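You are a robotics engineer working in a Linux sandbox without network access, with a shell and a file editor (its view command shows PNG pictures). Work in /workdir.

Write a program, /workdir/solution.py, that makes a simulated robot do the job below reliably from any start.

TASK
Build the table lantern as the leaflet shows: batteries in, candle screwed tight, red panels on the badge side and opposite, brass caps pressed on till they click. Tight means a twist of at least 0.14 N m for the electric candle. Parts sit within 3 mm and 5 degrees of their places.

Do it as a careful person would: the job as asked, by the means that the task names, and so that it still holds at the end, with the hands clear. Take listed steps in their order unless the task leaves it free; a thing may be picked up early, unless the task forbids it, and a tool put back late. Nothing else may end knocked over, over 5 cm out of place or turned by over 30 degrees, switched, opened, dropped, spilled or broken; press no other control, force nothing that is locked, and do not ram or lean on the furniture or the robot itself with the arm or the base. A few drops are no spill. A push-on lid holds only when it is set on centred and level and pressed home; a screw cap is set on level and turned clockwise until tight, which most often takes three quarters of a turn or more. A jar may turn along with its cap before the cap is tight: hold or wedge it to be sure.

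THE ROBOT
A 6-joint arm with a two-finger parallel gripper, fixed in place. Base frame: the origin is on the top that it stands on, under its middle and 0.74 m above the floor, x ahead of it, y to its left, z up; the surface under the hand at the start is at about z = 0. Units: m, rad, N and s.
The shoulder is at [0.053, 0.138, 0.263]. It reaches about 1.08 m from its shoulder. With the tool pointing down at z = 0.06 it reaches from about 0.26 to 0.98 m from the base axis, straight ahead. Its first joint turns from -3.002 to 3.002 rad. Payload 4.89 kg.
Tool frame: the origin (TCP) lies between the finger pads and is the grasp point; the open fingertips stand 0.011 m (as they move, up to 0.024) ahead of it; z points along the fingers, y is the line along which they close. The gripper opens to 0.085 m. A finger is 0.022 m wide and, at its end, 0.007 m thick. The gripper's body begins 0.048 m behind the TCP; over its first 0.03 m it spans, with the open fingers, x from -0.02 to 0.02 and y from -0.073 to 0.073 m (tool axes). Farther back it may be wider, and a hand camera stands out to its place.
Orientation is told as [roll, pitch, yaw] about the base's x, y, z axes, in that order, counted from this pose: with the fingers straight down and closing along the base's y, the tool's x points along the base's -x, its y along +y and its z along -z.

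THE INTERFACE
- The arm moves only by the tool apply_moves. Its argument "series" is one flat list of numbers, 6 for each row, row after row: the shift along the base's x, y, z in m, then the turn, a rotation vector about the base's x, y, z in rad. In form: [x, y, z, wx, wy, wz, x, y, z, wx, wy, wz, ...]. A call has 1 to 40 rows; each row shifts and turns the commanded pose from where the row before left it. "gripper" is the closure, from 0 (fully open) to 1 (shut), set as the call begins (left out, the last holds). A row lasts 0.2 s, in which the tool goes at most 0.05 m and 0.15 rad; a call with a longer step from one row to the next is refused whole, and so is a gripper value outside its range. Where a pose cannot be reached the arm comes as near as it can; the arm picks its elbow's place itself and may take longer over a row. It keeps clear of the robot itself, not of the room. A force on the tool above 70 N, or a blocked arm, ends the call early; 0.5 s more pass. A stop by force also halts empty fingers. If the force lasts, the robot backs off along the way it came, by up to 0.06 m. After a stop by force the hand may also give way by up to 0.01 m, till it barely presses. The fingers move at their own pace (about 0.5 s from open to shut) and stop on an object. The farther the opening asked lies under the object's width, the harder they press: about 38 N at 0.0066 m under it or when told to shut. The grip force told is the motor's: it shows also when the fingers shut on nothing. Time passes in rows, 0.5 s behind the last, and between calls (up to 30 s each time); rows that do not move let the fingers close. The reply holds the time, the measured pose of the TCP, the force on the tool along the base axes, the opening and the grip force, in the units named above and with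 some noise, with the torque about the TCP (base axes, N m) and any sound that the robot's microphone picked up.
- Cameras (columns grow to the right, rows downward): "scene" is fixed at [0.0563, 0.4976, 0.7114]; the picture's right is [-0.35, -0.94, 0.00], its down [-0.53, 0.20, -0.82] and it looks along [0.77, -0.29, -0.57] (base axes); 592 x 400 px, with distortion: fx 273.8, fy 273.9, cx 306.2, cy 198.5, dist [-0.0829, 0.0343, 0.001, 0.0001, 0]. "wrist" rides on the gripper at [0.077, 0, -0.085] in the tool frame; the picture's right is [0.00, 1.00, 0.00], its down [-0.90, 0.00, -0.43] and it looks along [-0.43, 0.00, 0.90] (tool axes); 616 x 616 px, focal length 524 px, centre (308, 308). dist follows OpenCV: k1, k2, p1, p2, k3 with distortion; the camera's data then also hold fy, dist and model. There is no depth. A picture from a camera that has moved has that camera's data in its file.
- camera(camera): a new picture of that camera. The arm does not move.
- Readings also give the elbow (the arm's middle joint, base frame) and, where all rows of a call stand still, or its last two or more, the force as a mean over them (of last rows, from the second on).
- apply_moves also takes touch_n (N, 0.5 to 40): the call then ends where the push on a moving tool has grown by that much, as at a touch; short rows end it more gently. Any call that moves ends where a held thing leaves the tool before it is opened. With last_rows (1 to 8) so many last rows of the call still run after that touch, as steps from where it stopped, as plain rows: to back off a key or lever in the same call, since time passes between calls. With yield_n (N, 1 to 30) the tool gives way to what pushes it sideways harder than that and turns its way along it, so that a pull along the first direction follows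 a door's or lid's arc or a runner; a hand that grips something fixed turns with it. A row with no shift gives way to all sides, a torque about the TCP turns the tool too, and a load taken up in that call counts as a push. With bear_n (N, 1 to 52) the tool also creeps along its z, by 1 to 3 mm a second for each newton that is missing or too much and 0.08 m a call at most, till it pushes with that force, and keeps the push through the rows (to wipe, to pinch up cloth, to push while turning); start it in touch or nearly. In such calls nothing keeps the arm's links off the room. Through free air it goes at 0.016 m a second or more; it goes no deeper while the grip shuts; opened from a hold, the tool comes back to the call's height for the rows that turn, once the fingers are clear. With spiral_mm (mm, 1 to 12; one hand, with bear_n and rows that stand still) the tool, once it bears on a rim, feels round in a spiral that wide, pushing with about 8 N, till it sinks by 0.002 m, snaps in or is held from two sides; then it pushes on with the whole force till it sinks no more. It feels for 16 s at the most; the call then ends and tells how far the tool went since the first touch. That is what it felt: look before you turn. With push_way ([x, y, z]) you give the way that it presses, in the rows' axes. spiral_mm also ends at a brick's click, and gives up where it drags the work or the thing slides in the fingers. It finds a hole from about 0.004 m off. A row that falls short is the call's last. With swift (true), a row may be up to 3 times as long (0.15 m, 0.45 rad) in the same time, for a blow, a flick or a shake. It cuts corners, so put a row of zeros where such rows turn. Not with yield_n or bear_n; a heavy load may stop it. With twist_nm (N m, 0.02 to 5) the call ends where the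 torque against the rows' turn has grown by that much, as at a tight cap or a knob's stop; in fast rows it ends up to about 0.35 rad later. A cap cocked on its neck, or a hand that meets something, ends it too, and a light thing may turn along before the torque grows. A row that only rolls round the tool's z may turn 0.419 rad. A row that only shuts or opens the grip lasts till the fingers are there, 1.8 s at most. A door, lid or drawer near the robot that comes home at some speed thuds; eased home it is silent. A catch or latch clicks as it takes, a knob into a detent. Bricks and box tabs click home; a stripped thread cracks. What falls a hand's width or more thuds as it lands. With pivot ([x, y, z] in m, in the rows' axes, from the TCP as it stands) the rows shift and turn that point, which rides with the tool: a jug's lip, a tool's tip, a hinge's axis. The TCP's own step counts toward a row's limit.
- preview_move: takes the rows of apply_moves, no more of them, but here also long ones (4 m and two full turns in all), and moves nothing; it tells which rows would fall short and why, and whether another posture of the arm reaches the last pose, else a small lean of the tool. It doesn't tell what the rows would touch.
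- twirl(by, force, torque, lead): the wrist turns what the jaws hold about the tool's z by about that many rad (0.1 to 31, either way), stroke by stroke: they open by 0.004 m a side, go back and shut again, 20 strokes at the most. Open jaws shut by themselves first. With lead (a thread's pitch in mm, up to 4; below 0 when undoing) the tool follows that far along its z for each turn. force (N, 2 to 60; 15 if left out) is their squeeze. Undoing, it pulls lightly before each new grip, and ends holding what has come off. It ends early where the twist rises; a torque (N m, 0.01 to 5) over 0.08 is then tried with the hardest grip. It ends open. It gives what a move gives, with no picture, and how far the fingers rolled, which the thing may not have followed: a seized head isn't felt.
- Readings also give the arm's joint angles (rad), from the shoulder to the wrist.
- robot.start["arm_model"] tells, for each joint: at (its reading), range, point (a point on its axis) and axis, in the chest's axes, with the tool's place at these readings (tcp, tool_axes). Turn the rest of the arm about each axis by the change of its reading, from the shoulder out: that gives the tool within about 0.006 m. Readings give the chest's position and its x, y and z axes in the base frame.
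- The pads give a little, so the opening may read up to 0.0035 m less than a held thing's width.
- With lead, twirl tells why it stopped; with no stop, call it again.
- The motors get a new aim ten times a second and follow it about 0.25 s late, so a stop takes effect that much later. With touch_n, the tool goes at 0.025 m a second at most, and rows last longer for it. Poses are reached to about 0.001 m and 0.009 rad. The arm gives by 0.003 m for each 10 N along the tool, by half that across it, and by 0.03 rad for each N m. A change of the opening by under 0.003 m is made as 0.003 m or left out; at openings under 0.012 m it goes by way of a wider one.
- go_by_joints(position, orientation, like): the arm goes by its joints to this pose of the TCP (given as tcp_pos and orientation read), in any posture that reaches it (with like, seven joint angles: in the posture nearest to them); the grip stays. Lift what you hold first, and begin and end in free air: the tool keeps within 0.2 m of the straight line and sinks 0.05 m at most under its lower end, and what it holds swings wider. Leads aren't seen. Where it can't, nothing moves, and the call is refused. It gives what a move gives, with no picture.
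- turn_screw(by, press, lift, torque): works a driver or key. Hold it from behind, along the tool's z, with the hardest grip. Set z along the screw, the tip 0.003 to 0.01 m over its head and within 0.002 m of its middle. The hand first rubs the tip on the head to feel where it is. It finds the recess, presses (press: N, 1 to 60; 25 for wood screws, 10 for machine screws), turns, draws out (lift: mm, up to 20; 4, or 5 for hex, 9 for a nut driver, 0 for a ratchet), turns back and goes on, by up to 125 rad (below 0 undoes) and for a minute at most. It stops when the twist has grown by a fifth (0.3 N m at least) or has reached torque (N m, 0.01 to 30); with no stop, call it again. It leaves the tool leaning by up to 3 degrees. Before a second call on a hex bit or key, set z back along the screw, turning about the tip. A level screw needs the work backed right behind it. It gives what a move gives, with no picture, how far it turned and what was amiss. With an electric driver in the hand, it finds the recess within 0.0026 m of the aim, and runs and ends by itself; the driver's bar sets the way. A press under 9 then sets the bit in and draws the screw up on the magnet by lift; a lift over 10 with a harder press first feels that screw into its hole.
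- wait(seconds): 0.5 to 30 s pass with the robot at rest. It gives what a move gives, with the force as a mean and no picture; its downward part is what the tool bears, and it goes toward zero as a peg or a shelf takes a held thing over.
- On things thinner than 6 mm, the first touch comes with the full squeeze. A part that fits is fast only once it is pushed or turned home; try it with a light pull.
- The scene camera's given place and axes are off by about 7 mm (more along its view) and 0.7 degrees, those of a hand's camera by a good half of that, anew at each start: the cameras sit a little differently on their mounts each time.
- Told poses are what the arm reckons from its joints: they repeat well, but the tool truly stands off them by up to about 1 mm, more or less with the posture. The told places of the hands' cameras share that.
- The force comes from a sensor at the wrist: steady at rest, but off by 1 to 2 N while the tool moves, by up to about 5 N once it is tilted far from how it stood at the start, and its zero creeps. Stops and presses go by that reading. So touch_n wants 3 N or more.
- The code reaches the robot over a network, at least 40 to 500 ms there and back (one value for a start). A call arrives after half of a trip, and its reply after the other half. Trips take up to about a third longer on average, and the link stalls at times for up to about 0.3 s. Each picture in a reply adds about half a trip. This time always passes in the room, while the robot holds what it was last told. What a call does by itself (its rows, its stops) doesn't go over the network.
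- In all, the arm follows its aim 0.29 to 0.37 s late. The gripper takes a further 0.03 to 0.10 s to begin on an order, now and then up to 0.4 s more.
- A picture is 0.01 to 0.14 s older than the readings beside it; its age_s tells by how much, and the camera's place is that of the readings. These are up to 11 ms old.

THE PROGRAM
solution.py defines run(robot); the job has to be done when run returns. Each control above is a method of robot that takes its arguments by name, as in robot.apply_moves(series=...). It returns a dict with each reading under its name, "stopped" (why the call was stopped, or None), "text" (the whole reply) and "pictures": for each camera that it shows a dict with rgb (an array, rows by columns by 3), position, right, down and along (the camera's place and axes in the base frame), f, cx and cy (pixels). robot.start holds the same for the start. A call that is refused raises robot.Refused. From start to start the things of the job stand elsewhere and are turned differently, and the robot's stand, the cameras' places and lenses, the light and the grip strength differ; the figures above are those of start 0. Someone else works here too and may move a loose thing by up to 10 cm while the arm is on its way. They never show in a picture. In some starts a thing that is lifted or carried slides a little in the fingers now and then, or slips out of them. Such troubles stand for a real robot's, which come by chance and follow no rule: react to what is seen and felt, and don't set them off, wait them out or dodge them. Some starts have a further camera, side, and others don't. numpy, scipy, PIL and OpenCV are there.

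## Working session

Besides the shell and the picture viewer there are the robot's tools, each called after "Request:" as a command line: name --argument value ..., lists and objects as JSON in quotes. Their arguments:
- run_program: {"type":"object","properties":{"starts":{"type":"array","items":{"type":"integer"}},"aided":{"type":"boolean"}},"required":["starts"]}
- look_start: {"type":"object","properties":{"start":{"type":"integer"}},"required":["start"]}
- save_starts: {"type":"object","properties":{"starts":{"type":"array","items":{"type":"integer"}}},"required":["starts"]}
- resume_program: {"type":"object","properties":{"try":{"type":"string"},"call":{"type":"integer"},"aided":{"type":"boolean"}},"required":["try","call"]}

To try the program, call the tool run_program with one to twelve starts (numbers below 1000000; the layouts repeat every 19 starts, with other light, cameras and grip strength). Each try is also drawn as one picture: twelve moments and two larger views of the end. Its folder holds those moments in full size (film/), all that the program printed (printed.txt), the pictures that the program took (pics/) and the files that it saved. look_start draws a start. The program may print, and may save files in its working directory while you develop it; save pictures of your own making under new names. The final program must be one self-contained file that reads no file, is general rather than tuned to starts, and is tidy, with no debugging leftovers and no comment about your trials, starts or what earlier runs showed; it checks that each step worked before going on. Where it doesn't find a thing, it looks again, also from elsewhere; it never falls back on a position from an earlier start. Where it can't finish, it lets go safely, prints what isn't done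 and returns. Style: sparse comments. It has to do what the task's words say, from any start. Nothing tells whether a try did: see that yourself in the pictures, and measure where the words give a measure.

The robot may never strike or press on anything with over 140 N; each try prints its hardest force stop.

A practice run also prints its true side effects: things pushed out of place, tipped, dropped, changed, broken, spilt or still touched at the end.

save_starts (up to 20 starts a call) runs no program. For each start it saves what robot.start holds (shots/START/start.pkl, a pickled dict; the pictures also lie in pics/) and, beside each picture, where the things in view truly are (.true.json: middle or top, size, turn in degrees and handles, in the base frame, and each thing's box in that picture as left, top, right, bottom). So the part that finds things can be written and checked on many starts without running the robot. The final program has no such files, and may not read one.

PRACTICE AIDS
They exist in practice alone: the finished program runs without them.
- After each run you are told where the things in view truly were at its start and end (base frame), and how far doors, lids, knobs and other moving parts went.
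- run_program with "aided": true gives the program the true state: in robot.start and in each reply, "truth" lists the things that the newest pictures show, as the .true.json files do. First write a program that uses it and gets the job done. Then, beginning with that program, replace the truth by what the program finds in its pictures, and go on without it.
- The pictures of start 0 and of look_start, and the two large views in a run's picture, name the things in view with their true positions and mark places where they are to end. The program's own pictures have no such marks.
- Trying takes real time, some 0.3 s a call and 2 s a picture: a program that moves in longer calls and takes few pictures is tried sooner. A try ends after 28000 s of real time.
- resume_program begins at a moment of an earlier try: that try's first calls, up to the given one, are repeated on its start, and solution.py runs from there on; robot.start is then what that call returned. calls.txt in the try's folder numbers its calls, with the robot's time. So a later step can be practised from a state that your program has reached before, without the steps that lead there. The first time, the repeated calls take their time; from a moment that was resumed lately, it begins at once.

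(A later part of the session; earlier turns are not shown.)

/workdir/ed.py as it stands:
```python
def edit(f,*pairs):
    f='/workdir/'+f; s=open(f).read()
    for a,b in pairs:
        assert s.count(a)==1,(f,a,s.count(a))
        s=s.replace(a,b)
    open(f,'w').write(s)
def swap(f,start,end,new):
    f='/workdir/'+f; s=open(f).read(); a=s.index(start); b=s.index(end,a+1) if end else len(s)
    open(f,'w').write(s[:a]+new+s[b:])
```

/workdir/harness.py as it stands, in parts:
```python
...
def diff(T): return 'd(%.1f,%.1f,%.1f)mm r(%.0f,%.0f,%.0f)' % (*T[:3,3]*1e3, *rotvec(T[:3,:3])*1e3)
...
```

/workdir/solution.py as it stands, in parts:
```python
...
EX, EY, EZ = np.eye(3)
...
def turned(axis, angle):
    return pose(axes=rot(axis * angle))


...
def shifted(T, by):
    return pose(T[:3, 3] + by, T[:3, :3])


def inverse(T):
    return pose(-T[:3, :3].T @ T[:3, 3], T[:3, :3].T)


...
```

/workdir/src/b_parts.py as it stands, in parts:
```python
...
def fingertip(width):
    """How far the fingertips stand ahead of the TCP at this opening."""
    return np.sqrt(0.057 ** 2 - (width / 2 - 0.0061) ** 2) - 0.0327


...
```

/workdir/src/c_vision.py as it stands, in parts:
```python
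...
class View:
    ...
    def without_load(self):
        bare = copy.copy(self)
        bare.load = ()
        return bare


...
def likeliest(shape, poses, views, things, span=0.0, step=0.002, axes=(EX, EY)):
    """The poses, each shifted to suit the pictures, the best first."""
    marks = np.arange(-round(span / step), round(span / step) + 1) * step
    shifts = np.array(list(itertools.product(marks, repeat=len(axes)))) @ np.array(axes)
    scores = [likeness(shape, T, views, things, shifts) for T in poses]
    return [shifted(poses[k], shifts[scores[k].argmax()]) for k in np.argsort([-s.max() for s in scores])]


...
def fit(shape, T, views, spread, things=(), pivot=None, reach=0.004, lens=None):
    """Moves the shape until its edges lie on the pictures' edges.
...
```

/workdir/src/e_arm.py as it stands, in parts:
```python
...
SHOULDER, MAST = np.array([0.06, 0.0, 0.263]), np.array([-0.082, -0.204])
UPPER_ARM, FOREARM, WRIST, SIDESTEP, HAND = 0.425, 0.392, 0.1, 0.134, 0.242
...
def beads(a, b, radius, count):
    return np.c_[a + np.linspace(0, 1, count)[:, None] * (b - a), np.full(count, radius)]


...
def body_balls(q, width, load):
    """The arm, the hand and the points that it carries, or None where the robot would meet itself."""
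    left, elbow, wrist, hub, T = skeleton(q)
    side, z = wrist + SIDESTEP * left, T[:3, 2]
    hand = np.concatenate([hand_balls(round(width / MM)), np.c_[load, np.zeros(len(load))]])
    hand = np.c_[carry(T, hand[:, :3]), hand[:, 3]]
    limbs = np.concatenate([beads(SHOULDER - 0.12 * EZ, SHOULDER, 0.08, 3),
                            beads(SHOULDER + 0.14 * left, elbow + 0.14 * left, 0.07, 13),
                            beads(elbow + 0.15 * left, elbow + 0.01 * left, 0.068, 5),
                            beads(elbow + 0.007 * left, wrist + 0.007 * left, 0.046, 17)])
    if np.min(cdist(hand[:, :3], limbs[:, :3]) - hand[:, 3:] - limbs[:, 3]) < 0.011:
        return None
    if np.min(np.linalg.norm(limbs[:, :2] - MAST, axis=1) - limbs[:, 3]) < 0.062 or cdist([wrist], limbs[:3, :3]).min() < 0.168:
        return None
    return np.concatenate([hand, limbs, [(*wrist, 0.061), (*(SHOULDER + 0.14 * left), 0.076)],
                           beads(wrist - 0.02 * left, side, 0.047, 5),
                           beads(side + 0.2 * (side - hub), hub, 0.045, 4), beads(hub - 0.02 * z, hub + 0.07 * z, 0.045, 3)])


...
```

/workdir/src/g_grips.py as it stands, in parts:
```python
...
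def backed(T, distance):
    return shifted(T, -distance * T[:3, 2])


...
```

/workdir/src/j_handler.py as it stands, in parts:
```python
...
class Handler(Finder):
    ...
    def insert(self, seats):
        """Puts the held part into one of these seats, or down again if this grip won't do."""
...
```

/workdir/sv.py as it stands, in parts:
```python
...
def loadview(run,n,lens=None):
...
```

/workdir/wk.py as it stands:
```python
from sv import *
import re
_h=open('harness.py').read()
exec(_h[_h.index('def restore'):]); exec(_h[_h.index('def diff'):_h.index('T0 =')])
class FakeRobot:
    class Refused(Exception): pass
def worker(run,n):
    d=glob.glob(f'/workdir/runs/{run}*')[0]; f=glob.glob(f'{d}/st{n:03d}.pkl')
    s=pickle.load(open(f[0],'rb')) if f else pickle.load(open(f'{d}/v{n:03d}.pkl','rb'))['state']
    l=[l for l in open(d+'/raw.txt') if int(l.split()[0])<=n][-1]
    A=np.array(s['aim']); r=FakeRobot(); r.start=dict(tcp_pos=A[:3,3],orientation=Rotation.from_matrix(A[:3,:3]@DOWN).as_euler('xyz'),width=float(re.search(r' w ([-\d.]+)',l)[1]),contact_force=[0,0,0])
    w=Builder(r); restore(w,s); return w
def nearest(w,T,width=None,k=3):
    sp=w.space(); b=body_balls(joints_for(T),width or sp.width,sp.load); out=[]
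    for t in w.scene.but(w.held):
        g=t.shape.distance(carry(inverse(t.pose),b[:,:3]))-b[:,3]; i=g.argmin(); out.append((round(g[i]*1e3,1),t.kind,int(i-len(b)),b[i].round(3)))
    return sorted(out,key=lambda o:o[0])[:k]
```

```bash
cd /workdir && python3 - <<'E'
import sys; sys.path.insert(0,'/workdir')
from ed import *
edit('src/e_arm.py',("""    side, z = wrist + SIDESTEP * left, T[:3, 2]
""","""    side, onward, z = wrist + SIDESTEP * left, (wrist - elbow) / FOREARM, T[:3, 2]
"""),
("""    return np.concatenate([hand, limbs, [(*wrist, 0.061), (*(SHOULDER + 0.14 * left), 0.076)],
                           beads(""","""    knuckles = [(*(SHOULDER + 0.14 * left), 0.076), (*(wrist - 0.05 * onward), 0.054), (*wrist, 0.063),
                (*(wrist + 0.018 * left + 0.008 * onward), 0.063)]
    return np.concatenate([hand, limbs, knuckles, beads("""))
E
grep -n -A4 "knuckles = " src/e_arm.py
cat > t58.py <<'E'
from wk import *
for n in (305,309):
    v=loadview('047_start151',n); part=v.held; others=[t for t in v.things if t is not part]; view=v.without_load(); tool=v.tool
    pads = backed(tool, 0.01 - fingertip(.005))
    found = fit(part.shape, part.pose, [view], (0.001, 0.0005, 0.0003, 0.004, 0.02, 0.004), others, pads, 0.002); print('first',found.score,found.count,found.support)
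    swung = [shifted(pads @ turned(EY, a) @ inverse(pads) @ part.pose, -0.008 * EZ) for a in np.linspace(-0.3, 0.3, 31)]
    for T in likeliest(part.shape, swung, [view], others, 0.012, 0.001, [EZ])[:4]+[shifted(part.pose,-.016*EZ),shifted(part.pose,np.array([.0025,0,-.016]))]:
        f=fit(part.shape, T, [view], (0.001, 0.0005, 0.001, 0.004, 0.02, 0.004), others, pads, 0.002)
        print(diff(inverse(pads) @ T @ inverse(part.pose) @ pads),diff(inverse(pads) @ f.pose @ inverse(part.pose) @ pads),round(f.score,2),f.count,round(f.support,2))
E
python3 t58.py
```

```text
95:    knuckles = [(*(SHOULDER + 0.14 * left), 0.076), (*(wrist - 0.05 * onward), 0.054), (*wrist, 0.063),
96-                (*(wrist + 0.018 * left + 0.008 * onward), 0.063)]
97-    return np.concatenate([hand, limbs, knuckles, beads(wrist - 0.02 * left, side, 0.047, 5),
98-                           beads(side + 0.2 * (side - hub), hub, 0.045, 4), beads(hub - 0.02 * z, hub + 0.07 * z, 0.045, 3)])
99-
first 0.6192723134472953 111 3.3637425473529725
d(-0.0,0.0,7.0)mm r(0,-260,-0) d(0.2,0.2,7.1)mm r(0,-260,-1) 0.62 44 2.09
d(-0.0,-0.0,7.0)mm r(-0,-280,-0) d(0.1,0.2,7.1)mm r(0,-280,-1) 0.62 45 2.18
d(-0.0,-0.0,7.0)mm r(-0,-240,-0) d(0.3,0.2,7.2)mm r(0,-240,-1) 0.63 45 2.19
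d(-0.0,0.0,8.0)mm r(0,-220,-0) d(0.3,0.2,8.1)mm r(0,-220,-0) 0.6 39 1.85
d(-0.0,0.0,16.0)mm r(-0,0,0) d(2.1,-0.0,14.4)mm r(-2,-5,5) 0.56 109 2.72
d(2.5,-0.0,16.0)mm r(-0,0,0) d(2.0,-0.1,16.0)mm r(-3,8,6) 0.56 110 2.73
first 0.5332088604202707 95 2.2730388019036374
d(0.0,0.0,8.0)mm r(0,-160,0) d(0.2,-0.1,8.1)mm r(0,-159,-1) 0.64 43 2.23
d(0.0,0.0,6.0)mm r(0,-180,0) d(0.5,-0.1,5.8)mm r(0,-174,-2) 0.72 42 2.75
d(0.0,0.0,6.0)mm r(0,-200,0) d(0.2,-0.0,6.1)mm r(0,-199,-2) 0.65 44 2.32
d(0.0,0.0,5.0)mm r(0,-220,0) d(0.2,-0.0,5.2)mm r(0,-218,-3) 0.65 45 2.37
d(0.1,0.0,16.0)mm r(0,0,-0) d(1.6,-0.3,15.2)mm r(-0,10,5) 0.59 89 2.7
d(2.6,0.0,16.0)mm r(0,0,-0) d(1.8,-0.4,14.9)mm r(-0,14,6) 0.6 89 2.86
```

```bash
cd /workdir && ls && wc -l src/*.py && cat src/j_handler.py
```

```text
alldry.sh
base0.py
blk.py
build.py
cal1.npy
d1.py
d2.py
d3.py
d4.py
d5.py
d6.py
dev.py
dims.py
dry.py
e1.py
e2.py
e3.py
e4.py
ed.py
full.py
harness.py
hd.py
lg.sh
log.txt
mont.py
o1.txt
o2.txt
p1.py
p2.py
p3.py
p4.py
pics
pk.py
probe_self.py
raw.sh
raw.txt
rc.sh
rec.sh
runs
s44.pkl
self2.pkl
shots
sl.py
solution.py
src
src_bak_026
src_bak_032
src_bak_043
src_bak_044
start0
sv.py
t1.py
t10.py
t11.py
t12.py
t13.py
t14.py
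t15.py
t16.py
t17.py
t18.py
t19.py
t2.py
t20.py
t21.py
t22.py
t23.py
t24.py
t25.py
t26.py
t27.py
t28.py
t29.py
t3.py
t30.py
t31.py
t4.py
t40.py
t41.py
t42.py
t43.py
t44.py
t45.py
t46.py
t47.py
t48.py
t49.py
t5.py
t50.py
t51.py
t52.py
t53.py
t54.py
t55.py
t56.py
t57.py
t58.py
t6.py
t7.py
t8.py
t9.py
top.py
tr.py
tt.py
v
why.py
wk.py
x1.py
x2.py
x3.py
x4.py
x5.py
   216 src/a_geom.py
   146 src/b_parts.py
   273 src/c_vision.py
   429 src/d_scene.py
   294 src/e_arm.py
    84 src/f_worker.py
   443 src/g_grips.py
    54 src/h_seats.py
   255 src/i_finder.py
   351 src/j_handler.py
   183 src/k_job.py
  2728 total


# ---------------------------------------------------------------- handling things

class Handler(Finder):
    def __init__(self, robot):
        super().__init__(robot)
        self.held_width, self.tried = 0.0, []

    def planner(self, part):
        return Planner(part, self.scene.but(part), self.scene.table, self.tried)

    def close_on(self, tool, grip):
        """Goes in from the standoff and shuts the fingers. Backs out again unless they meet the grip's width."""
        arm, opening = self.arm, self.arm.width
        arm.through((backed(tool, STANDOFF - 0.01), 0.005), (backed(tool, 0.004), 0.005), (tool, 0.002), touch_n=6)
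        if apart(arm.tool, tool)[0] < 0.003:
            arm.grip(0)
            log('  gripped', arm.width, diff(inverse(tool) @ arm.tool), arm.force, arm.reading['grasp_force'])  # DEV
            if max(grip.least - 0.005, 0.5 * grip.least) < arm.width < min(grip.width + 0.005, 1.5 * grip.width):
                return True
            arm.grip(opening)
        arm.line(backed(tool, STANDOFF), 0.01)
        return False

    def take(self, part, move):
        arm, grip = self.arm, move.grip
        log('TAKE', part.kind, desc(part.pose), move.cost, joints_for(move.start @ grip.tool))  # DEV
        part.pose = move.start
        self.tried.append(part.pose @ grip.tool)
        self.open_to(move.opening)
        self.go(backed(part.pose @ grip.tool, STANDOFF))
        self.confirm(part, self.snap())
        if self.space(part).gap(part.pose @ grip.tool) < -0.001:
            raise Trouble(f"no room for the fingers at the {part.kind}")
        by_thin_edges = part.kind == "strip" and grip.least > 0.03
        if not self.close_on(shifted(part.pose @ grip.tool, -0.002 * by_thin_edges * EZ), grip):
            self.forget(part)
            raise Trouble(f"the fingers missed the {part.kind}")
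        error = inverse(arm.tool) @ part.pose @ grip.tool
        self.held, self.held_width, self.felt_empty = part, min(arm.width, grip.least), []
        self.hold = pose(error[:3, 3] * (1, 0, 1), rot(rotvec(error[:3, :3]) * EY)) @ inverse(grip.settled)
        arm.shift(0.03 * part.way_up, 0.005)
        self.check_grip()

    @property
    def grip_lost(self):
        return self.arm.width < 0.5 * self.held_width

    def check_grip(self):
        if self.held and self.grip_lost:
            part, self.held = self.held, None
            part.pose = self.arm.tool @ self.hold
            self.forget(part)
            raise Trouble(f"the {part.kind} slipped out of the fingers")

    def see_hold(self, view):
        """Corrects how the part sits in the fingers, also where a flat-sided one has slid between them."""
        part, tool, others = self.held, view.tool, self.scene.but(self.held)
        pads = backed(tool, 0.01 - fingertip(self.held_width))
        found = fit(part.shape, part.pose, [view], (0.001, 0.0005, 0.0003, 0.004, 0.02, 0.004), others, pads, 0.002)
        log('  hold', diff(inverse(pads) @ found.pose @ inverse(part.pose) @ pads), found.score, found.count)  # DEV
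        if part.kind not in ROUND:
            swung = [shifted(pads @ turned(EY, a) @ inverse(pads) @ part.pose, -0.008 * EZ) for a in np.linspace(-0.3, 0.3, 31)]
            slid = max((fit(part.shape, T, [view], (0.001, 0.0005, 0.001, 0.004, 0.02, 0.004), others, pads, 0.002)
                        for T in likeliest(part.shape, swung, [view], others, 0.012, 0.001, [EZ])[:4]),
                       key=lambda f: f.support)
            if slid.support > found.support + 0.75:
                log('  SLID', diff(inverse(pads) @ slid.pose @ inverse(part.pose) @ pads), slid.score, slid.count)  # DEV
                found = slid
        if found.score > 0.4:
            part.pose, self.hold = found.pose, inverse(tool) @ found.pose

    def release(self):
        arm = self.arm
        self.held, self.base_checked = None, False
        arm.grip(self.held_width + 0.008)
        arm.fly(straight(arm.aim, backed(arm.tool, RETREAT), 0.02))

    def over(self, goal, height):
        """The tool's pose with the held part this far over the goal."""
        return shifted(goal, height * EZ) @ inverse(self.hold)

    def height_over(self, goal):
        return (self.arm.tool @ self.hold - goal)[2, 3]

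    def lower(self, goal, *stages):
        """Lowers the held part through these heights, each with its stride, until it meets something."""
        gentle = 6 if self.held.kind in PLATES else 10
        self.arm.through(*[(self.over(goal, height), stride) for height, stride in stages], touch_n=gentle)
        log('  lower', diff(inverse(goal) @ self.arm.tool @ self.hold), self.arm.force)  # DEV

    def enter(self, goal, inside, feel_round):
        """Lowers the held part past the rim of its seat. Returns whether it got below that height."""
        self.lower(goal, (self.height_over(goal) - 0.002, 0.002), (inside - 0.007, 0.002))
        if feel_round and self.height_over(goal) > inside:
            self.check_grip()
            self.arm.follow([self.arm.aim] * 2, bear_n=8, spiral_mm=3, push_way=[0.0, 0.0, -1.0])
            log('  spiral', diff(inverse(goal) @ self.arm.tool @ self.hold), self.arm.force)  # DEV
        return self.height_over(goal) < inside

    def bring_home(self, goal):
        """Takes a part that has entered its seat to the bottom. Returns whether it is deep enough to be let go."""
        kind = self.held.kind
        if kind != "battery" and self.height_over(goal) > 0.003 and not self.grip_lost:
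            self.lower(goal, (0.002, 0.005), (-0.008, 0.002))
        if kind in ROUND and self.height_over(goal) > 0.003 and not self.grip_lost:
            self.push(self.over(goal, 0), 30 if kind == "battery" else 12, lambda: self.height_over(goal) < 0.001)
        return kind in ROUND or self.grip_lost or self.height_over(goal) < 0.007

    def push(self, target, limit, arrived):
        """Bears down by steps, steering against the arm's sideways give, until arrived() or the force limit."""
        arm, idle = self.arm, self.arm.force[2]
        for _ in range(80):
            if arrived() or arm.force[2] - idle > limit:
                break
            if arm.shift(np.r_[0.6 * (target - arm.tool)[:2, 3], -0.0025]):
                break
            log('    push', (arm.tool - target)[:3, 3] * 1e3, arm.force)  # DEV
        done = arrived()
        arm.line(arm.tool, 0.005)
        return done

    def aim_at(self, place, height):
        """Hovers over a place on the lantern until a picture agrees, and returns that place as seen."""
        for _ in range(3):
            self.arm.line(self.over(self.base.pose @ place, height), 0.005, touch_n=6)
            self.check_grip()
            view = self.snap()
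            self.see_hold(view.without_load())
            seen = self.see_lantern(view)
            self.move_lantern(seen)
            if near(self.held.pose, shifted(seen @ place, height * EZ), 0.004, 0.04):
                break
        return seen @ place

    def insert(self, seats):
        """Puts the held part into one of these seats, or down again if this grip won't do."""
        part = self.held
        entry, clear = ENTRY[part.kind], CLEAR[part.kind]
        _, k, goal = self.planner(part).putting([self.base.pose @ seat.pose for seat in seats], clear + HEADROOM,
                                                inverse(self.hold), self.held_width, 0.002)
        if goal is None or abs(self.hold[1, 2]) > 0.1:
            self.set_down()
            raise Trouble(f"the {part.kind} has to be taken anew")
        place = inverse(self.base.pose) @ goal
        log('PUT', SEATS.index(seats[k]), joints_for(self.over(goal, 0)))  # DEV
        self.tried.append(self.over(goal, 0))
        self.go(self.over(goal, clear + HEADROOM))
        for attempt in range(3):
            again = attempt > 0 or part.kind == "candle"
            goal = self.aim_at(place, (entry if again else clear) + 0.006)
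            self.arm.clicked = False
            if self.enter(goal, INSIDE[part.kind], again) and self.bring_home(goal):
                part.seat, part.pose = seats[k], self.base.pose @ place
                part.secured = part.kind not in ROUND and not self.grip_lost and abs(self.height_over(goal)) < 0.0015
                return self.release()
        self.arm.line(self.over(goal, clear + HEADROOM), 0.005)
        self.set_down()
        raise Trouble(f"the {part.kind} does not go into its seat")

    def set_down(self, place=None):
        """Puts the held part at this place, or else where it can rest."""
        arm, part, planner = self.arm, self.held, self.planner(self.held)
        for places in (planner.resting_places() if place is None else [place], planner.as_it_lies(planner.free_spots())):
            goal = planner.putting(places, 0.03, inverse(self.hold), self.held_width, 0.002)[2]
            if goal is not None:
                break
        else:
            raise Trouble(f"nowhere to put the {part.kind} down")
        log('DOWN', desc(goal))  # DEV
        self.tried += [goal, self.over(goal, 0)]
        self.go(self.over(goal, 0.03))
        foot = np.r_[Thing(part.kind, goal).centre[:2], self.scene.z + 0.005]
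        for rack in self.scene.all("panel rack") + self.scene.all("strip rack"):
            if rack.shape.distance(carry(inverse(rack.pose), [foot]))[0] < 0:
                self.put_in_slot(rack, goal)
                return
        self.check_grip()
        self.see_hold(self.snap().without_load())
        arm.through((self.over(goal, 0.005), 0.005), (self.over(goal, -0.008), 0.001), touch_n=4)
        log('  down', diff(inverse(goal) @ arm.tool @ self.hold), arm.force)  # DEV
        part.pose = goal
        self.release()
        if part.kind not in ROUND:
            self.withdraw()
            self.forget(part)

    def put_in_slot(self, rack, goal):
        """Stands the held plate in a slot of a rack, and sees how it leans there."""
        part, top = self.held, rack.pose @ pose(rack.shape.bounds[1][2] * EZ)
        for attempt in range(3):
            self.arm.line(self.over(goal, 0.022), 0.005, touch_n=6)
            self.check_grip()
            view = self.snap()
            self.see_hold(view.without_load())
            seen = fit(RACK_TOP, top, [view], (0.002, 0.002, 0.0002, 0, 0, 0.01), self.scene.but(rack), reach=0.003)
            log('  rack', diff(inverse(top) @ seen.pose), seen.score, seen.count)  # DEV
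            aim = seen.pose @ inverse(top) @ goal if seen.support > 1.5 else goal
            if self.enter(aim, 0.006, attempt > 0):
                break
        part.pose = goal
        self.release()
        views = [self.snap()]
        with contextlib.suppress(Blocked):
            views.append(self.look(carry(goal, part.shape.cloud), 0.25, views, [part]))
        found = fit_racked(part, views, self.scene.but(part))
        log('  racked', diff(inverse(goal) @ found.pose), found.score, found.count)  # DEV
        if found.score > least_score(part.kind):
            part.pose = found.pose
        else:
            self.forget(part)

    def shove(self, part, stroke):
        """Moves a fallen part with the fingertips."""
        arm, dragging = self.arm, len(stroke.poses) == 2
        log('SHOVE', part.kind, dragging, desc(part.pose), desc(stroke.poses[0]), desc(stroke.poses[-1]))  # DEV
        self.tried.append(stroke.tool)
        self.open_to(stroke.opening)
        self.go(stroke.approach[0])
        if not arm.line(stroke.approach[1], 0.005, touch_n=4) or dragging:
            touched = arm.line(shifted(stroke.tool, 0.008 * stroke.direction), 0.002, touch_n=4)
            log('  touched', bool(touched), (arm.tool - stroke.tool)[:3, 3] * 1e3, arm.force)  # DEV
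            if touched and dragging:
                arm.shift(-0.0025 * EZ)
                log('  bearing', arm.force)  # DEV
                arm.line(shifted(stroke.poses[1], (arm.aim - stroke.tool)[:3, 3]), 0.005, touch_n=15)
            elif touched and apart(arm.tool, stroke.tool)[0] < 0.007:
                arm.follow(stroke.poses)
        log('  shoved', (arm.tool - stroke.poses[-1])[:3, 3] * 1e3, arm.force)  # DEV
        arm.through((shifted(arm.aim, 0.008 * EZ), 0.002), (shifted(arm.aim, 0.04 * EZ), 0.01))
        self.forget(part)
        self.withdraw()

    def press(self, part):
        """Pushes a seated part home with the shut fingers."""
        arm = self.arm
        self.open_to(0)
        ridge = np.linspace(-0.015, 0.015, 31) if part.kind in ("panel", "strip", "frame") else np.zeros(1)
        top = carry(part.seat.pose, ridge[:, None] * EX + part.shape.bounds[1][2] * EZ)
        spot, space = carry(self.base.pose, top.mean(0)), self.space(part)
        rise = max(INSIDE[part.kind] + 0.008, HEADROOM) * EZ
        for lean in (0, 0.12, 0.24, 0.36):
            axes = rot(EZ * bearing(spot)) @ rot(-EY * lean)
            poses = [backed(pose(spot - 0.009 * EZ, axes @ rot(EZ * yaw) @ DOWN), fingertip(0) + 0.009)
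                     for yaw in np.arange(12) * PI / 6]
            costs = [awkwardness(space, T, shifted(T, rise)) + 0.05 * apart(T, arm.aim)[1] for T in poses]
            if min(costs) < np.inf:
                break
        else:
            raise Trouble(f"no way to press on the {part.kind}")
        touching = inverse(self.base.pose) @ poses[np.argmin(costs)]
        self.go(shifted(self.base.pose @ touching, rise))
        self.move_lantern(self.see_lantern(self.snap()))
        touching = self.base.pose @ touching

        def proud():
            ahead = carry(inverse(arm.tool) @ self.base.pose, top)
            return ahead[np.all(np.abs(ahead[:, :2]) < (0.011, 0.007), axis=1), 2].min(initial=1) - fingertip(0)

        def home():
            return arm.clicked and proud() < 0.0016 if part.kind == "cap" else proud() < 0.001

        arm.through((shifted(touching, 0.015 * EZ), 0.004), (shifted(touching, -0.008 * EZ), 0.0015), touch_n=4)
        log('PRESS', part.kind, lean, proud() * 1e3)  # DEV
        present = proud() > -0.004
        done = present and (home() or self.push(touching, 50 if part.kind in ROUND else 20, home) or proud() < 0.0012)
        log('  pressed', done, proud() * 1e3)  # DEV
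        arm.fly(straight(arm.aim, shifted(touching, rise), 0.01))
        if not present:
            self.felt_empty.append(part.seat)
            self.forget(part)
        if not done:
            raise Trouble(f"the {part.kind} is not home")

    def screw(self, candle):
        """Turns the candle clockwise, stroke by stroke, until it holds the twist."""
        arm, grip, opening = self.arm, grips(candle)[0], 0.064
        self.open_to(opening)

        def stroke():
            space, spot = self.space(candle), carry(candle.pose, grip.tool[:3, 3])
            poses = [pose(spot, rot(-EZ * a) @ DOWN) for a in np.arange(52) * PI / 13]
            runs = [list(run) for free, run in itertools.groupby(poses, lambda T: space.gap(T) > 0.004) if free]
            if not runs or max(map(len, runs)) < 3:
                raise Trouble("no room to turn the candle")
            return max(runs, key=len)

        self.go(backed(stroke()[0], STANDOFF))
        self.move_lantern(self.see_lantern(self.snap()))
        way, total, twist = stroke(), 0.0, 0.0
        idle = arm.twist
        if not self.close_on(way[0], grip):
            self.forget(candle)
            raise Trouble("the candle is not on its socket")
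        while True:
            start = arm.reading["joint angles"][-1]
            sinking = [shifted(T, -THREAD_PITCH * k / 26 * EZ) for k, T in enumerate(way)]
            if arm.follow(sinking[1:], twist_nm=0.1):
                while twist < TIGHT and joints_for(way[-1])[5] - arm.reading["joint angles"][-1] > 0.07:
                    arm.follow([arm.aim @ turned(EZ, 0.06)])
                    twist = arm.twist - idle
                    log('  twist', total + arm.reading["joint angles"][-1] - start, twist)  # DEV
            total += arm.reading["joint angles"][-1] - start
            log('SCREW', total, arm.twist - idle, arm.force)  # DEV
            arm.grip(opening)
            if twist >= TIGHT or total > 8 * PI:
                break
            way = [shifted(T, (sinking[-1] - way[-1])[:3, 3]) for T in way]
            arm.fly(way[::-1])
            idle = arm.twist
            arm.grip(0)
        arm.fly(straight(arm.aim, backed(arm.aim, STANDOFF), 0.02))
        candle.pose = self.base.pose @ pose(0.0355 * EZ)
        if twist < TIGHT:
            raise Trouble("the candle does not tighten")

    def slide(self, thing, T):
        """Draws the base or the leaflet over the table to this pose."""
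        T = level(*T[:2, 3], thing.pose[2, 3], heading(T[:3, 0]))
        arm, move = self.arm, self.planner(thing).slide(T) or self.planner(thing).slide(T, margin=-0.003)
        if move is None:
            raise Trouble(f"no way to move the {thing.kind}")
        log('SLIDE', thing.kind, desc(thing.pose), desc(T))  # DEV
        self.tried.append(thing.pose @ move.grip.tool)
        self.open_to(move.opening)
        self.go(backed(thing.pose @ move.grip.tool, STANDOFF))
        if thing is self.base:
            self.move_lantern(self.see_lantern(self.snap()))
        if not self.close_on(thing.pose @ move.grip.tool, move.grip):
            if thing is not self.base:
                self.forget(thing)
            raise Trouble(f"the fingers missed the {thing.kind}")
        hold = inverse(arm.tool) @ thing.pose
        stopped = arm.line(T @ inverse(thing.pose) @ arm.aim, 0.004, touch_n=25 if thing is self.base else 8)
        reached = arm.tool @ hold
        thing.pose = level(*reached[:2, 3], self.scene.z, heading(reached[:3, 0]))
        log('  slid', desc(thing.pose), arm.force)  # DEV
        arm.grip(move.opening)
        arm.fly(straight(arm.aim, backed(arm.tool, RETREAT), 0.02))
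        if thing is not self.base:
            self.see_leaflet(thing)
        if stopped:
            raise Trouble(f"the {thing.kind} met something")

    def get_clear(self):
        """Backs the hand out of a tight spot after a step has failed."""
        arm, space = self.arm, self.space()
        if space.gap(arm.tool) < 0.003 or np.linalg.norm(arm.force) > 10:
            ways = [shifted(arm.tool, 0.04 * EZ)] + ([] if self.held else [backed(arm.tool, 0.04)])
            arm.line(max(ways, key=space.gap), 0.005, touch_n=20)
```

```bash
cd /workdir && cat src/k_job.py && cat full.py src/full.py 2>/dev/null; cat build.py
```

```text
# ---------------------------------------------------------------- the job

class Builder(Handler):
    def __init__(self, robot):
        super().__init__(robot)
        self.chores = [self.take_stock, self.place_base, self.clear_caps]
        self.leaflet_due, self.unsettled = {}, False

    def seats_for(self, part):
        """The empty seats that suit a part, the farthest first."""
        return sorted((seat for seat in self.free_seats(part.kind) if seat.red == part.red),
                      key=lambda seat: -np.hypot(*(self.base.pose @ seat.pose)[:2, 3]))

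    def goals(self, part):
        return [self.base.pose @ seat.pose for seat in self.seats_for(part)], CLEAR[part.kind] + HEADROOM

    def take_stock(self):
        views = self.look_round()
        for leaflet in self.scene.all("leaflet"):
            if shoulder_gap(leaflet) < 0.011:
                self.nudge(leaflet)
                views = self.look_round()
        self.find_parts(views)

    def nudge(self, leaflet):
        """Draws the leaflet just out of the circle that the arm's shoulder sweeps."""
        steps = itertools.product(np.arange(-10, 11) * 0.01, np.arange(-3, 4) * 0.006, np.arange(-3, 4) * 0.04)
        planner = self.planner(leaflet)
        for T in planner.slides(steps, lambda P: shoulder_gap(Thing("leaflet", P)) > 0.02):
            if planner.slide(T):
                if not near(T, leaflet.pose, 0.015, 0.1):
                    self.leaflet_due.setdefault(None, leaflet.pose)
                return self.slide(leaflet, T)

    def place_base(self):
        T = roomy_place(self.base, self.scene.but(self.base), self.scene.table)
        if max(apart(T, self.base.pose)) > 0.005:
            self.slide(self.base, T)
            self.base_moved = True

    def clear_caps(self):
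        """Moves away caps that the finished lantern would shut in."""
        walls = lantern(self.base.pose, "post", "panel", "strip", "frame")
        staying = [t for t in self.scene.things if t.kind not in NEEDED] + walls
        for cap in self.scene.all("cap"):
            if not Planner(cap, staying, self.scene.table).can_take():
                move = self.planner(cap).detour(*self.goals(cap), walls)
                if move:
                    self.take(cap, move)
                    self.set_down(move.end)

    def pick(self, parts):
        """Takes one of these parts for its seat, or else puts one in a handier place. Returns whether it did."""
        for part in parts:
            move = self.planner(part).move(part.pose, *self.goals(part))
            if move:
                self.take(part, move)
                return True
        for part in parts:
            move = self.planner(part).handier(*self.goals(part))
            if move:
                self.take(part, move)
                self.set_down(move.end)
                return True
        return False

    def fetch(self, kind):
        """Takes a part of this kind, or else brings one nearer to being taken. Fallen parts come first."""
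        parts = sorted((t for t in self.scene.all(kind) if not t.seat), key=lambda t: -np.hypot(*t.pose[:2, 3]))
        fallen = [part for part in parts if part.astray]
        if self.pick(fallen) or self.pick([part for part in parts if not part.astray]):
            return
        if self.make_way(parts, lambda planner: planner.first_move(*self.goals(planner.part))):
            return
        for part in fallen:
            stroke = self.planner(part).stroke()
            if stroke:
                self.shove(part, stroke)
                return
        if not self.make_way(fallen, Planner.stroke):
            for part in parts:
                part.astray = kind not in ROUND
            raise Trouble(f"no {kind} can be reached")

    def make_way(self, parts, solve):
        """Draws the leaflet aside if that opens a way to one of the parts. Returns whether it did."""
        for part, leaflet in itertools.product(parts, self.scene.all("leaflet")):
            T = self.planner(part).leaflet_aside(leaflet, solve)
            if T is not None:
                self.leaflet_due.setdefault(None if part.kind in ("frame", "cap") else "frame", leaflet.pose)
                self.slide(leaflet, T)
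                return True
        return False

    def return_leaflet(self, stage):
        """Puts the leaflet where it is due once this kind of part is next, or at the end for None."""
        self.slide(self.scene.all("leaflet")[0], self.leaflet_due[stage])
        del self.leaflet_due[stage]

    def secure(self, part):
        """Screws or presses a seated part home."""
        if part.kind == "candle":
            self.screw(part)
        else:
            self.press(part)
        part.secured = True

    def step(self):
        """Does the next thing that the job needs. Returns False once nothing is left."""
        loose = [t for t in self.seated if not t.secured]
        kind = next((seat.kind for seat in self.free_seats()), None)
        if self.base_moved and self.take_stock not in self.chores:
            self.find_lantern()
        elif self.held and self.held.kind == kind:
            self.insert(self.seats_for(self.held))
        elif self.held:
            self.set_down()
        elif self.last_seen:
            self.restock(next(iter(self.last_seen)))
        elif self.chores:
            self.chores[0]()
            self.chores.pop(0)
        elif loose:
            self.secure(loose[0])
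        elif kind in self.leaflet_due:
            self.return_leaflet(kind)
        elif kind is None:
            return False
        elif len(self.scene.all(kind)) < NEEDED[kind]:
            self.restock(kind)
        else:
            self.fetch(kind)
        return True

    def attempt(self, action, *arguments):
        """The action's result, or True after printing why it failed."""
        try:
            return action(*arguments)
        except (Trouble, self.arm.robot.Refused) as trouble:
            print("setback:", trouble)
            log('SETBACK', trouble)  # DEV
            self.unsettled = True
            return True

    def recover(self):
        """Takes stock after a setback. Where the arm has touched something, the leaflet's place is in doubt."""
        self.attempt(self.check_grip)
        self.attempt(self.get_clear)
        if self.arm.leant:
            self.attempt(self.withdraw)
            self.last_seen["leaflet"] = None
        self.unsettled = self.arm.leant = False

    def build(self):
        done = fruitless = 0
        while fruitless < PATIENCE and self.attempt(self.step):
            fruitless += 3 if self.unsettled else 1
            if self.unsettled or self.arm.leant:
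                self.recover()
            if sum(t.secured for t in self.seated) > done:
                done, fruitless, self.tried = done + 1, 0, []
            save(self)  # DEV

    def finish(self):
        if self.held:
            self.attempt(self.set_down)
        for stage in ("frame", None):
            if stage in self.leaflet_due and not self.held:
                self.attempt(self.return_leaflet, stage)
        self.attempt(self.withdraw)
        home = [t.seat for t in self.seated if t.secured]
        missing = collections.Counter(seat.kind for seat in SEATS if seat not in home)
        undone = [f"{count} x {kind} not fitted" for kind, count in missing.items()]
        undone += ["leaflet not put back"] * bool(self.leaflet_due)
        print("not done: " + ", ".join(undone) if undone else "the lantern is built")


def run(robot):
    builder = Builder(robot)
    builder.build()
    builder.finish()
def run(robot):
    w = Builder(Counted(robot))
    if STATE: restore(w, STATE)
    att = w.attempt; n = [0]
    def attempt(a, *k):
        r = att(a, *k); n[0] += w.unsettled and a == w.step
        if n[0] > 6: raise SystemError('dev stop')
        return r
    w.attempt = attempt
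    try:
        w.build(); w.finish()
    except SystemError: pass
    except Exception:
        log(traceback.format_exc()); raise
    log('END', w.arm.reading['time_s'], time.process_time())
"""build.py [final | script.py [run_dir call]]"""
import glob,sys,pickle,re
s=''.join(open(f).read() for f in sorted(glob.glob('/workdir/src/[a-y]_*.py')))
a=sys.argv[1:]
if not a or a[0]=='final':
    s=''.join(l for l in s.splitlines(True) if not l.rstrip().endswith('# DEV'))
else:
    s+='\n\n'+open('/workdir/harness.py').read()
    if len(a)>1:
        d=glob.glob(f'/workdir/runs/{a[1]}*')[0]; n=int(a[2])
        f=glob.glob(f'{d}/st{n:03d}.pkl'); st=pickle.load(open(f[0],'rb')) if f else pickle.load(open(f'{d}/v{n:03d}.pkl','rb'))['state']
        s+=f'\nSTATE={st!r}\nCALLS[0]={n}\n'
    else: s+='\nSTATE=None\n'
    s+=open(a[0]).read()
open('/workdir/solution.py','w').write(s)
```

```bash
cd /workdir && cat src/a_geom.py src/b_parts.py
```

```text
"""Builds the table lantern, finding every part with the wrist camera."""
import collections
import contextlib
import copy
import functools
import itertools

import cv2
import numpy as np
from scipy import fft
from scipy.spatial.distance import cdist
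from scipy.spatial.transform import Rotation

PI = np.pi
MM = 1e-3
EX, EY, EZ = np.eye(3)
DOWN = np.diag([-1.0, 1.0, -1.0])


# ---------------------------------------------------------------- poses

def rot(vector):
    return cv2.Rodrigues(np.asarray(vector, float))[0]


def rotvec(matrix):
    return Rotation.from_matrix(matrix).as_rotvec()


def pose(position=(0, 0, 0), axes=None):
    T = np.eye(4)
    T[:3, 3] = position
    if axes is not None:
        T[:3, :3] = axes
    return T


def turned(axis, angle):
    return pose(axes=rot(axis * angle))


def level(x, y, z, yaw=0.0):
    return pose((x, y, z), rot(EZ * yaw))


def shifted(T, by):
    return pose(T[:3, 3] + by, T[:3, :3])


def inverse(T):
    return pose(-T[:3, :3].T @ T[:3, 3], T[:3, :3].T)


def carry(T, points):
    return np.asarray(points) @ T[:3, :3].T + T[:3, 3]


def unit(v):
    return v / np.maximum(np.linalg.norm(v, axis=-1, keepdims=True), 1e-12)


def heading(v):
    return np.arctan2(v[1], v[0])


def wrap(angle, period=2 * PI):
    return (angle + period / 2) % period - period / 2


def apart(A, B):
    """Distance and angle between two poses."""
    cosine = (np.sum(A[:3, :3] * B[:3, :3]) - 1) / 2
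    return np.linalg.norm(A[:3, 3] - B[:3, 3]), np.arccos(np.clip(cosine, -1, 1))


def near(A, B, distance, angle):
    return bool(np.all(np.less(apart(A, B), (distance, angle))))


def between(A, B, steps):
    turn = rotvec(B[:3, :3] @ A[:3, :3].T)
    return [pose(A[:3, 3] + (B[:3, 3] - A[:3, 3]) * t, rot(turn * t) @ A[:3, :3])
            for t in np.arange(1, steps + 1) / steps]


# ---------------------------------------------------------------- shapes

class Shape:
    """Visible edges and solid bodies of a thing. Built in mm, kept in m."""

    def __init__(self, spacing=4.0, berth=0.0, least=2):
        self.spacing, self.least = spacing, least
        self.berth = berth * MM
        self.edges = np.zeros((0, 4, 3))
        self.rings = np.zeros((0, 3))
        self.boxes = []
        self.drums = []

    def _add(self, points, tangents, face, other):
        rows = np.stack(np.broadcast_arrays(points * MM, tangents, face, other), axis=1)
        self.edges = np.concatenate([self.edges, rows])

    def _marks(self, length, least):
        n = max(least, int(length / self.spacing + 0.37))
        return (np.arange(n) + 0.75) / (n + 0.5)

    def line(self, a, b, face, other=None):
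        a, b = np.array(a, float), np.array(b, float)
        t = self._marks(np.linalg.norm(b - a), self.least)[:, None]
        self._add(a + (b - a) * t, unit(b - a), face, face if other is None else other)
        return self

    def patch(self, centre, u, v):
        """A rectangle with half sides u and v, seen from the side of u x v."""
        c, u, v = (np.array(a, float) for a in (centre, u, v))
        corners = [c - u - v, c + u - v, c + u + v, c - u + v]
        for k in range(4):
            self.line(corners[k - 1], corners[k], unit(np.cross(u, v)))
        return self

    def circle(self, centre, radius, face=1, rim=False):
        n = max(14, int(2 * PI * radius / self.spacing))
        a = np.arange(n) * 2 * PI / n
        out = np.c_[np.cos(a), np.sin(a), 0 * a]
        self._add(centre + radius * out, np.cross(EZ, out), EZ * face, out if rim else EZ * face)
        return self

    def solid(self, low, high):
        self.boxes.append((np.array(low) * MM, np.array(high) * MM))
        return self

    def block(self, low, high, foot=True):
        ends = np.array([low, high], float)
        for k, s, t in itertools.product(range(3), (0, 1), (0, 1)):
            i, j = (k + 1) % 3, (k + 2) % 3
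            a, b = ends.copy()
            a[i] = b[i] = ends[s, i]
            a[j] = b[j] = ends[t, j]
            if foot or b[2] > low[2]:
                self.line(a, b, np.eye(3)[i] * (2 * s - 1), np.eye(3)[j] * (2 * t - 1))
        return self.solid(low, high)

    def lathe(self, profile):
        """The outline of a body turned about z, from (z, radius) pairs."""
        for (z0, r0), (z1, r1) in zip(profile, profile[1:]):
            t = self._marks(np.hypot(z1 - z0, r1 - r0), 1)
            rows = np.c_[(z0 + (z1 - z0) * t) * MM, (r0 + (r1 - r0) * t) * MM, 0 * t + (r1 - r0) / (z1 - z0)]
            self.rings = np.concatenate([self.rings, rows])
        return self

    def drum(self, z0, z1, radius):
        self.drums.append((z0 * MM, z1 * MM, radius * MM))
        return self

    def outline(self, eye):
        """Edge points, their tangents and whether they face the eye."""
        points, tangents = self.edges[:, 0], self.edges[:, 1]
        sight = unit(eye - points)
        a, b = (np.sum(sight * self.edges[:, k], axis=1) for k in (2, 3))
        parts = [(points, tangents, np.maximum(a, b) > 0.06)]
        z, r, slope = self.rings.T
        cosine = (r + slope * (eye[2] - z)) / max(np.hypot(eye[0], eye[1]), 1e-6)
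        for side in (-1, 1):
            angle = heading(eye) + side * np.arccos(np.clip(cosine, -1, 1))
            rim = np.c_[r * np.cos(angle), r * np.sin(angle), z]
            normal = np.c_[np.cos(angle), np.sin(angle), -slope]
            parts.append((rim, unit(np.cross(eye - rim, normal)), np.abs(cosine) < 0.98))
        return [np.concatenate(p) for p in zip(*parts)]

    def hides(self, eye, points, grow):
        """Which points lie behind the bodies, each grown by that much."""
        ray = points - eye
        ray = np.where(np.abs(ray) < 1e-9, 1e-9, ray)
        hidden = np.zeros(len(points), bool)
        for low, high in self.boxes:
            a, b = (low - grow - eye) / ray, (high + grow - eye) / ray
            enter, leave = np.minimum(a, b).max(1), np.maximum(a, b).min(1)
            hidden |= (enter < leave) & (enter < 1) & (leave > 0)
        for z0, z1, radius in self.drums:
            a, b = (z0 - grow - eye[2]) / ray[:, 2], (z1 + grow - eye[2]) / ray[:, 2]
            square = np.sum(ray[:, :2] ** 2, axis=1)
            middle = -(ray[:, :2] @ eye[:2]) / square
            half = np.sqrt(np.maximum(middle ** 2 - (eye[:2] @ eye[:2] - (radius + grow) ** 2) / square, 0))
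            enter = np.maximum(np.minimum(a, b), middle - half)
            leave = np.minimum(np.maximum(a, b), middle + half)
            hidden |= (enter < leave) & (enter < 1) & (leave > 0)
        return hidden

    def distance(self, points):
        """Signed distance of points from the bodies."""
        gaps = [np.maximum(low - points, points - high) for low, high in self.boxes]
        for z0, z1, radius in self.drums:
            gaps.append(np.c_[np.hypot(points[:, 0], points[:, 1]) - radius,
                              np.maximum(z0 - points[:, 2], points[:, 2] - z1)])
        each = [np.linalg.norm(np.maximum(g, 0), axis=1) + np.minimum(g.max(1), 0) for g in gaps]
        return np.min(each, axis=0) - self.berth

    def bounds(self):
        ends = [e for box in self.boxes for e in box]
        ends += [e for z0, z1, r in self.drums for e in ((-r, -r, z0), (r, r, z1))]
        return np.min(ends, axis=0), np.max(ends, axis=0)

    def radius(self):
        return np.linalg.norm(self.bounds[1] - self.bounds[0]) / 2

    def cloud(self):
        """Points spread over the bodies."""
        points = []
        for low, high in self.boxes:
            points += itertools.product(*[np.linspace(a, b, 2 + int((b - a) / 0.018)) for a, b in zip(low, high)])
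        for z0, z1, r in self.drums:
            points += [(r * np.cos(a), r * np.sin(a), z) for a in np.arange(8) * PI / 4 for z in np.linspace(z0, z1, 3)]
        return np.array(points)


CORNERS = ((-1, -1), (1, -1), (1, 1), (-1, 1))
RACK_SLOTS = (np.arange(4) - 1.5) * 0.055


def base_shape():
    s = Shape(3.5).patch((0, 0, 35), 75 * EX, 75 * EY).solid((-75, -75, 0), (75, 75, 35))
    s.solid((-78, -78, 0), (78, 78, 10)).circle((0, 0, 55), 19.65).drum(35, 55, 19.5)
    for a, b in CORNERS:
        s.patch((58 * a, 58 * b, 35), 6.05 * EX, 6.05 * EY)
    for a in (-1, 1):
        s.patch((8.35 * a, 0, 55), 7.27 * EX, 7.27 * EY)
    return s


def frame_shape():
    s = Shape().solid((-48, -7, 39), (48, 7, 51)).solid((-47, -6, 0), (47, 6, 12))
    s.patch((0, 0, 12), 73 * EX, 73 * EY).patch((0, 0, 0), 73 * EY, 73 * EX)
    for a in (-1, 1):
        s.patch((0, 26.5 * a, 12), 47 * EX, 20.5 * EY).patch((0, 26.5 * a, 0), 20.5 * EY, 47 * EX)
        s.solid((42 * a - 5, -6, 12), (42 * a + 5, 6, 40))
        s.solid((60 * a - 13, -73, 0), (60 * a + 13, 73, 12)).solid((-73, 60 * a - 13, 0), (73, 60 * a + 13, 12))
    for a, b in CORNERS:
        s.circle((58 * a, 58 * b, 12), 4.5)
    return s


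def post_shape():
    """The grooves open toward +x and +y."""
    s = Shape(2.5).lathe([(171, 3.9), (191.8, 3.9), (194, 1.9)]).circle((0, 0, 194), 1.9)
    s.drum(171, 191.8, 3.9).drum(171, 194, 1.9).block((-5.8, -5.8, 0), (5.8, 5.8, 21))
    g = 2.75
    section = [(-9, -9), (9, -9), (9, -g), (4, -g), (4, g), (9, g), (9, 9), (g, 9), (g, 4), (-g, 4), (-g, 9), (-9, 9)]
    for k, corner in enumerate(section):
        s.line((*section[k - 1], 171), (*corner, 171), EZ)
    s.spacing = 7
    for a, b in CORNERS:
        s.line((9 * a, 9 * b, 21), (9 * a, 9 * b, 171), a * EX, b * EY)
    for a in (-g, g):
        s.line((9, a, 21), (9, a, 171), EX).line((a, 9, 21), (a, 9, 171), EY)
    return s.solid((-9, -9, 21), (9, 9, 171))


def candle_shape():
    s = Shape(3).lathe([(0, 24), (68.5, 24)]).lathe([(70, 3), (78, 5.6), (94.5, 0.7)])
    s.circle((0, 0, 0), 24, -1, True).circle((0, 0, 0), 20, -1).circle((0, 0, 70), 23, 1, True)
    return s.drum(0, 68.5, 24).drum(0, 70, 22.5).drum(70, 86, 3).drum(70, 95, 0.6)


def cap_shape():
    dome = [(12.2 + 8.9 * np.sin(a), 8.9 * np.cos(a)) for a in np.linspace(0, 1.55, 12)]
    s = Shape(1.5).lathe([(0, 8.9)] + dome).circle((0, 0, 0), 8.9, -1, True).circle((0, 0, 0), 4, -1)
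    return s.circle((0, 0, 12), 8.9, 0, True).drum(0, 13, 8.9).drum(0, 18, 6.5).drum(0, 20.7, 2.5)


def battery_shape():
    s = Shape(1.6).lathe([(0, 6.95), (48.6, 6.85)]).circle((0, 0, 0), 6.9, -1, True).circle((0, 0, 34.8), 6.85, 0, True)
    s.circle((0, 0, 48.9), 6.55, 1, True).circle((0, 0, 50.1), 2.4, 1, True)
    return s.drum(0, 48.9, 6.85).drum(0, 50.3, 2.5)


def leaflet_shape():
    """The sheet leans back from its lower edge on the x axis toward +y."""
    low, high = np.array([0, 0, 5]), np.array([0, 149, 264])
    s = Shape(8, berth=4).patch((low + high) / 2, 210 * EX, (high - low) / 2)
    s.line(high - 210 * EX, high + 210 * EX, EZ).solid((-209, 0, 0), (209, 175, 4))
    for t in np.arange(1, 11) / 10:
        s.solid((-209, 149 * t + 1, 0), (209, 175 if t < 0.15 else 153, 4 + 259 * t))
    return s


def slab(length, width, height, spacing=4.0, foot=True):
    return Shape(spacing, least=9 if foot else 2).block((-length / 2, -width / 2, 0), (length / 2, width / 2, height), foot)


def rack_top_shape():
    s = Shape(3).patch((0, 0, 0), 105 * EX, 64 * EY).solid((-105, -64, -14), (105, 64, 0))
    for x in RACK_SLOTS / MM:
        s.patch((x, 0, 0), 3 * EX, 54.5 * EY)
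    return s


SHAPES = {
    "base": base_shape(), "frame": frame_shape(), "post": post_shape(), "candle": candle_shape(),
    "cap": cap_shape(), "battery": battery_shape(), "leaflet": leaflet_shape(),
    "panel": slab(107, 5, 112), "strip": slab(107, 5, 37, 3),
    "post rack": slab(210, 40, 26, 5, False), "panel rack": slab(210, 128, 18, 5, False),
    "strip rack": slab(210, 128, 14, 5, False), "holder": slab(80, 32, 16, 4, False),
}
RACK_TOP = rack_top_shape()
FRAME_HANDLE = Shape(2).block((-47.4, -6.4, 39.6), (47.4, 6.4, 50.4))


class Assembly(Shape):
    """Shapes at their seats, as one."""

    def __init__(self, members):
        super().__init__()
        self.members = [(shape, seat, inverse(seat)) for shape, seat in members]
        self.bounds = members[0][0].bounds

    def outline(self, eye):
        parts = []
        for shape, seat, back in self.members:
            points, tangents, facing = shape.outline(carry(back, eye))
            parts.append((carry(seat, points), tangents @ seat[:3, :3].T, facing))
        return [np.concatenate(p) for p in zip(*parts)]

    def hides(self, eye, points, grow):
        return np.any([shape.hides(carry(back, eye), carry(back, points), grow) for shape, _, back in self.members], 0)


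class Thing:
    def __init__(self, kind, place):
        self.kind, self.shape, self.pose = kind, SHAPES[kind], place
        self.seat = None
        self.red = self.secured = self.astray = False

    @property
    def way_up(self):
        return self.pose[:3, 2] if self.upright else EZ

    @property
    def centre(self):
        return carry(self.pose, np.mean(self.shape.bounds, axis=0))

    @property
    def upright(self):
        return self.pose[2, 2] > 0.9


def fingertip(width):
    """How far the fingertips stand ahead of the TCP at this opening."""
    return np.sqrt(0.057 ** 2 - (width / 2 - 0.0061) ** 2) - 0.0327


@functools.cache
def hand_shape(width):
    """What the fingers hide from the camera at an opening given in mm."""
    s, tip = Shape(), fingertip(width * MM) / MM
    for side in (-1, 1):
        for x, inner, outer, back, front in ((11, 1, 7, 38, 0), (12, 3, 14, 45, 7), (19, 1, 32, 90, 40)):
            y = sorted((side * (width / 2 + inner), side * (width / 2 + outer)))
            s.solid((-x, y[0], tip - back), (x, y[1], tip - front))
    return s
```

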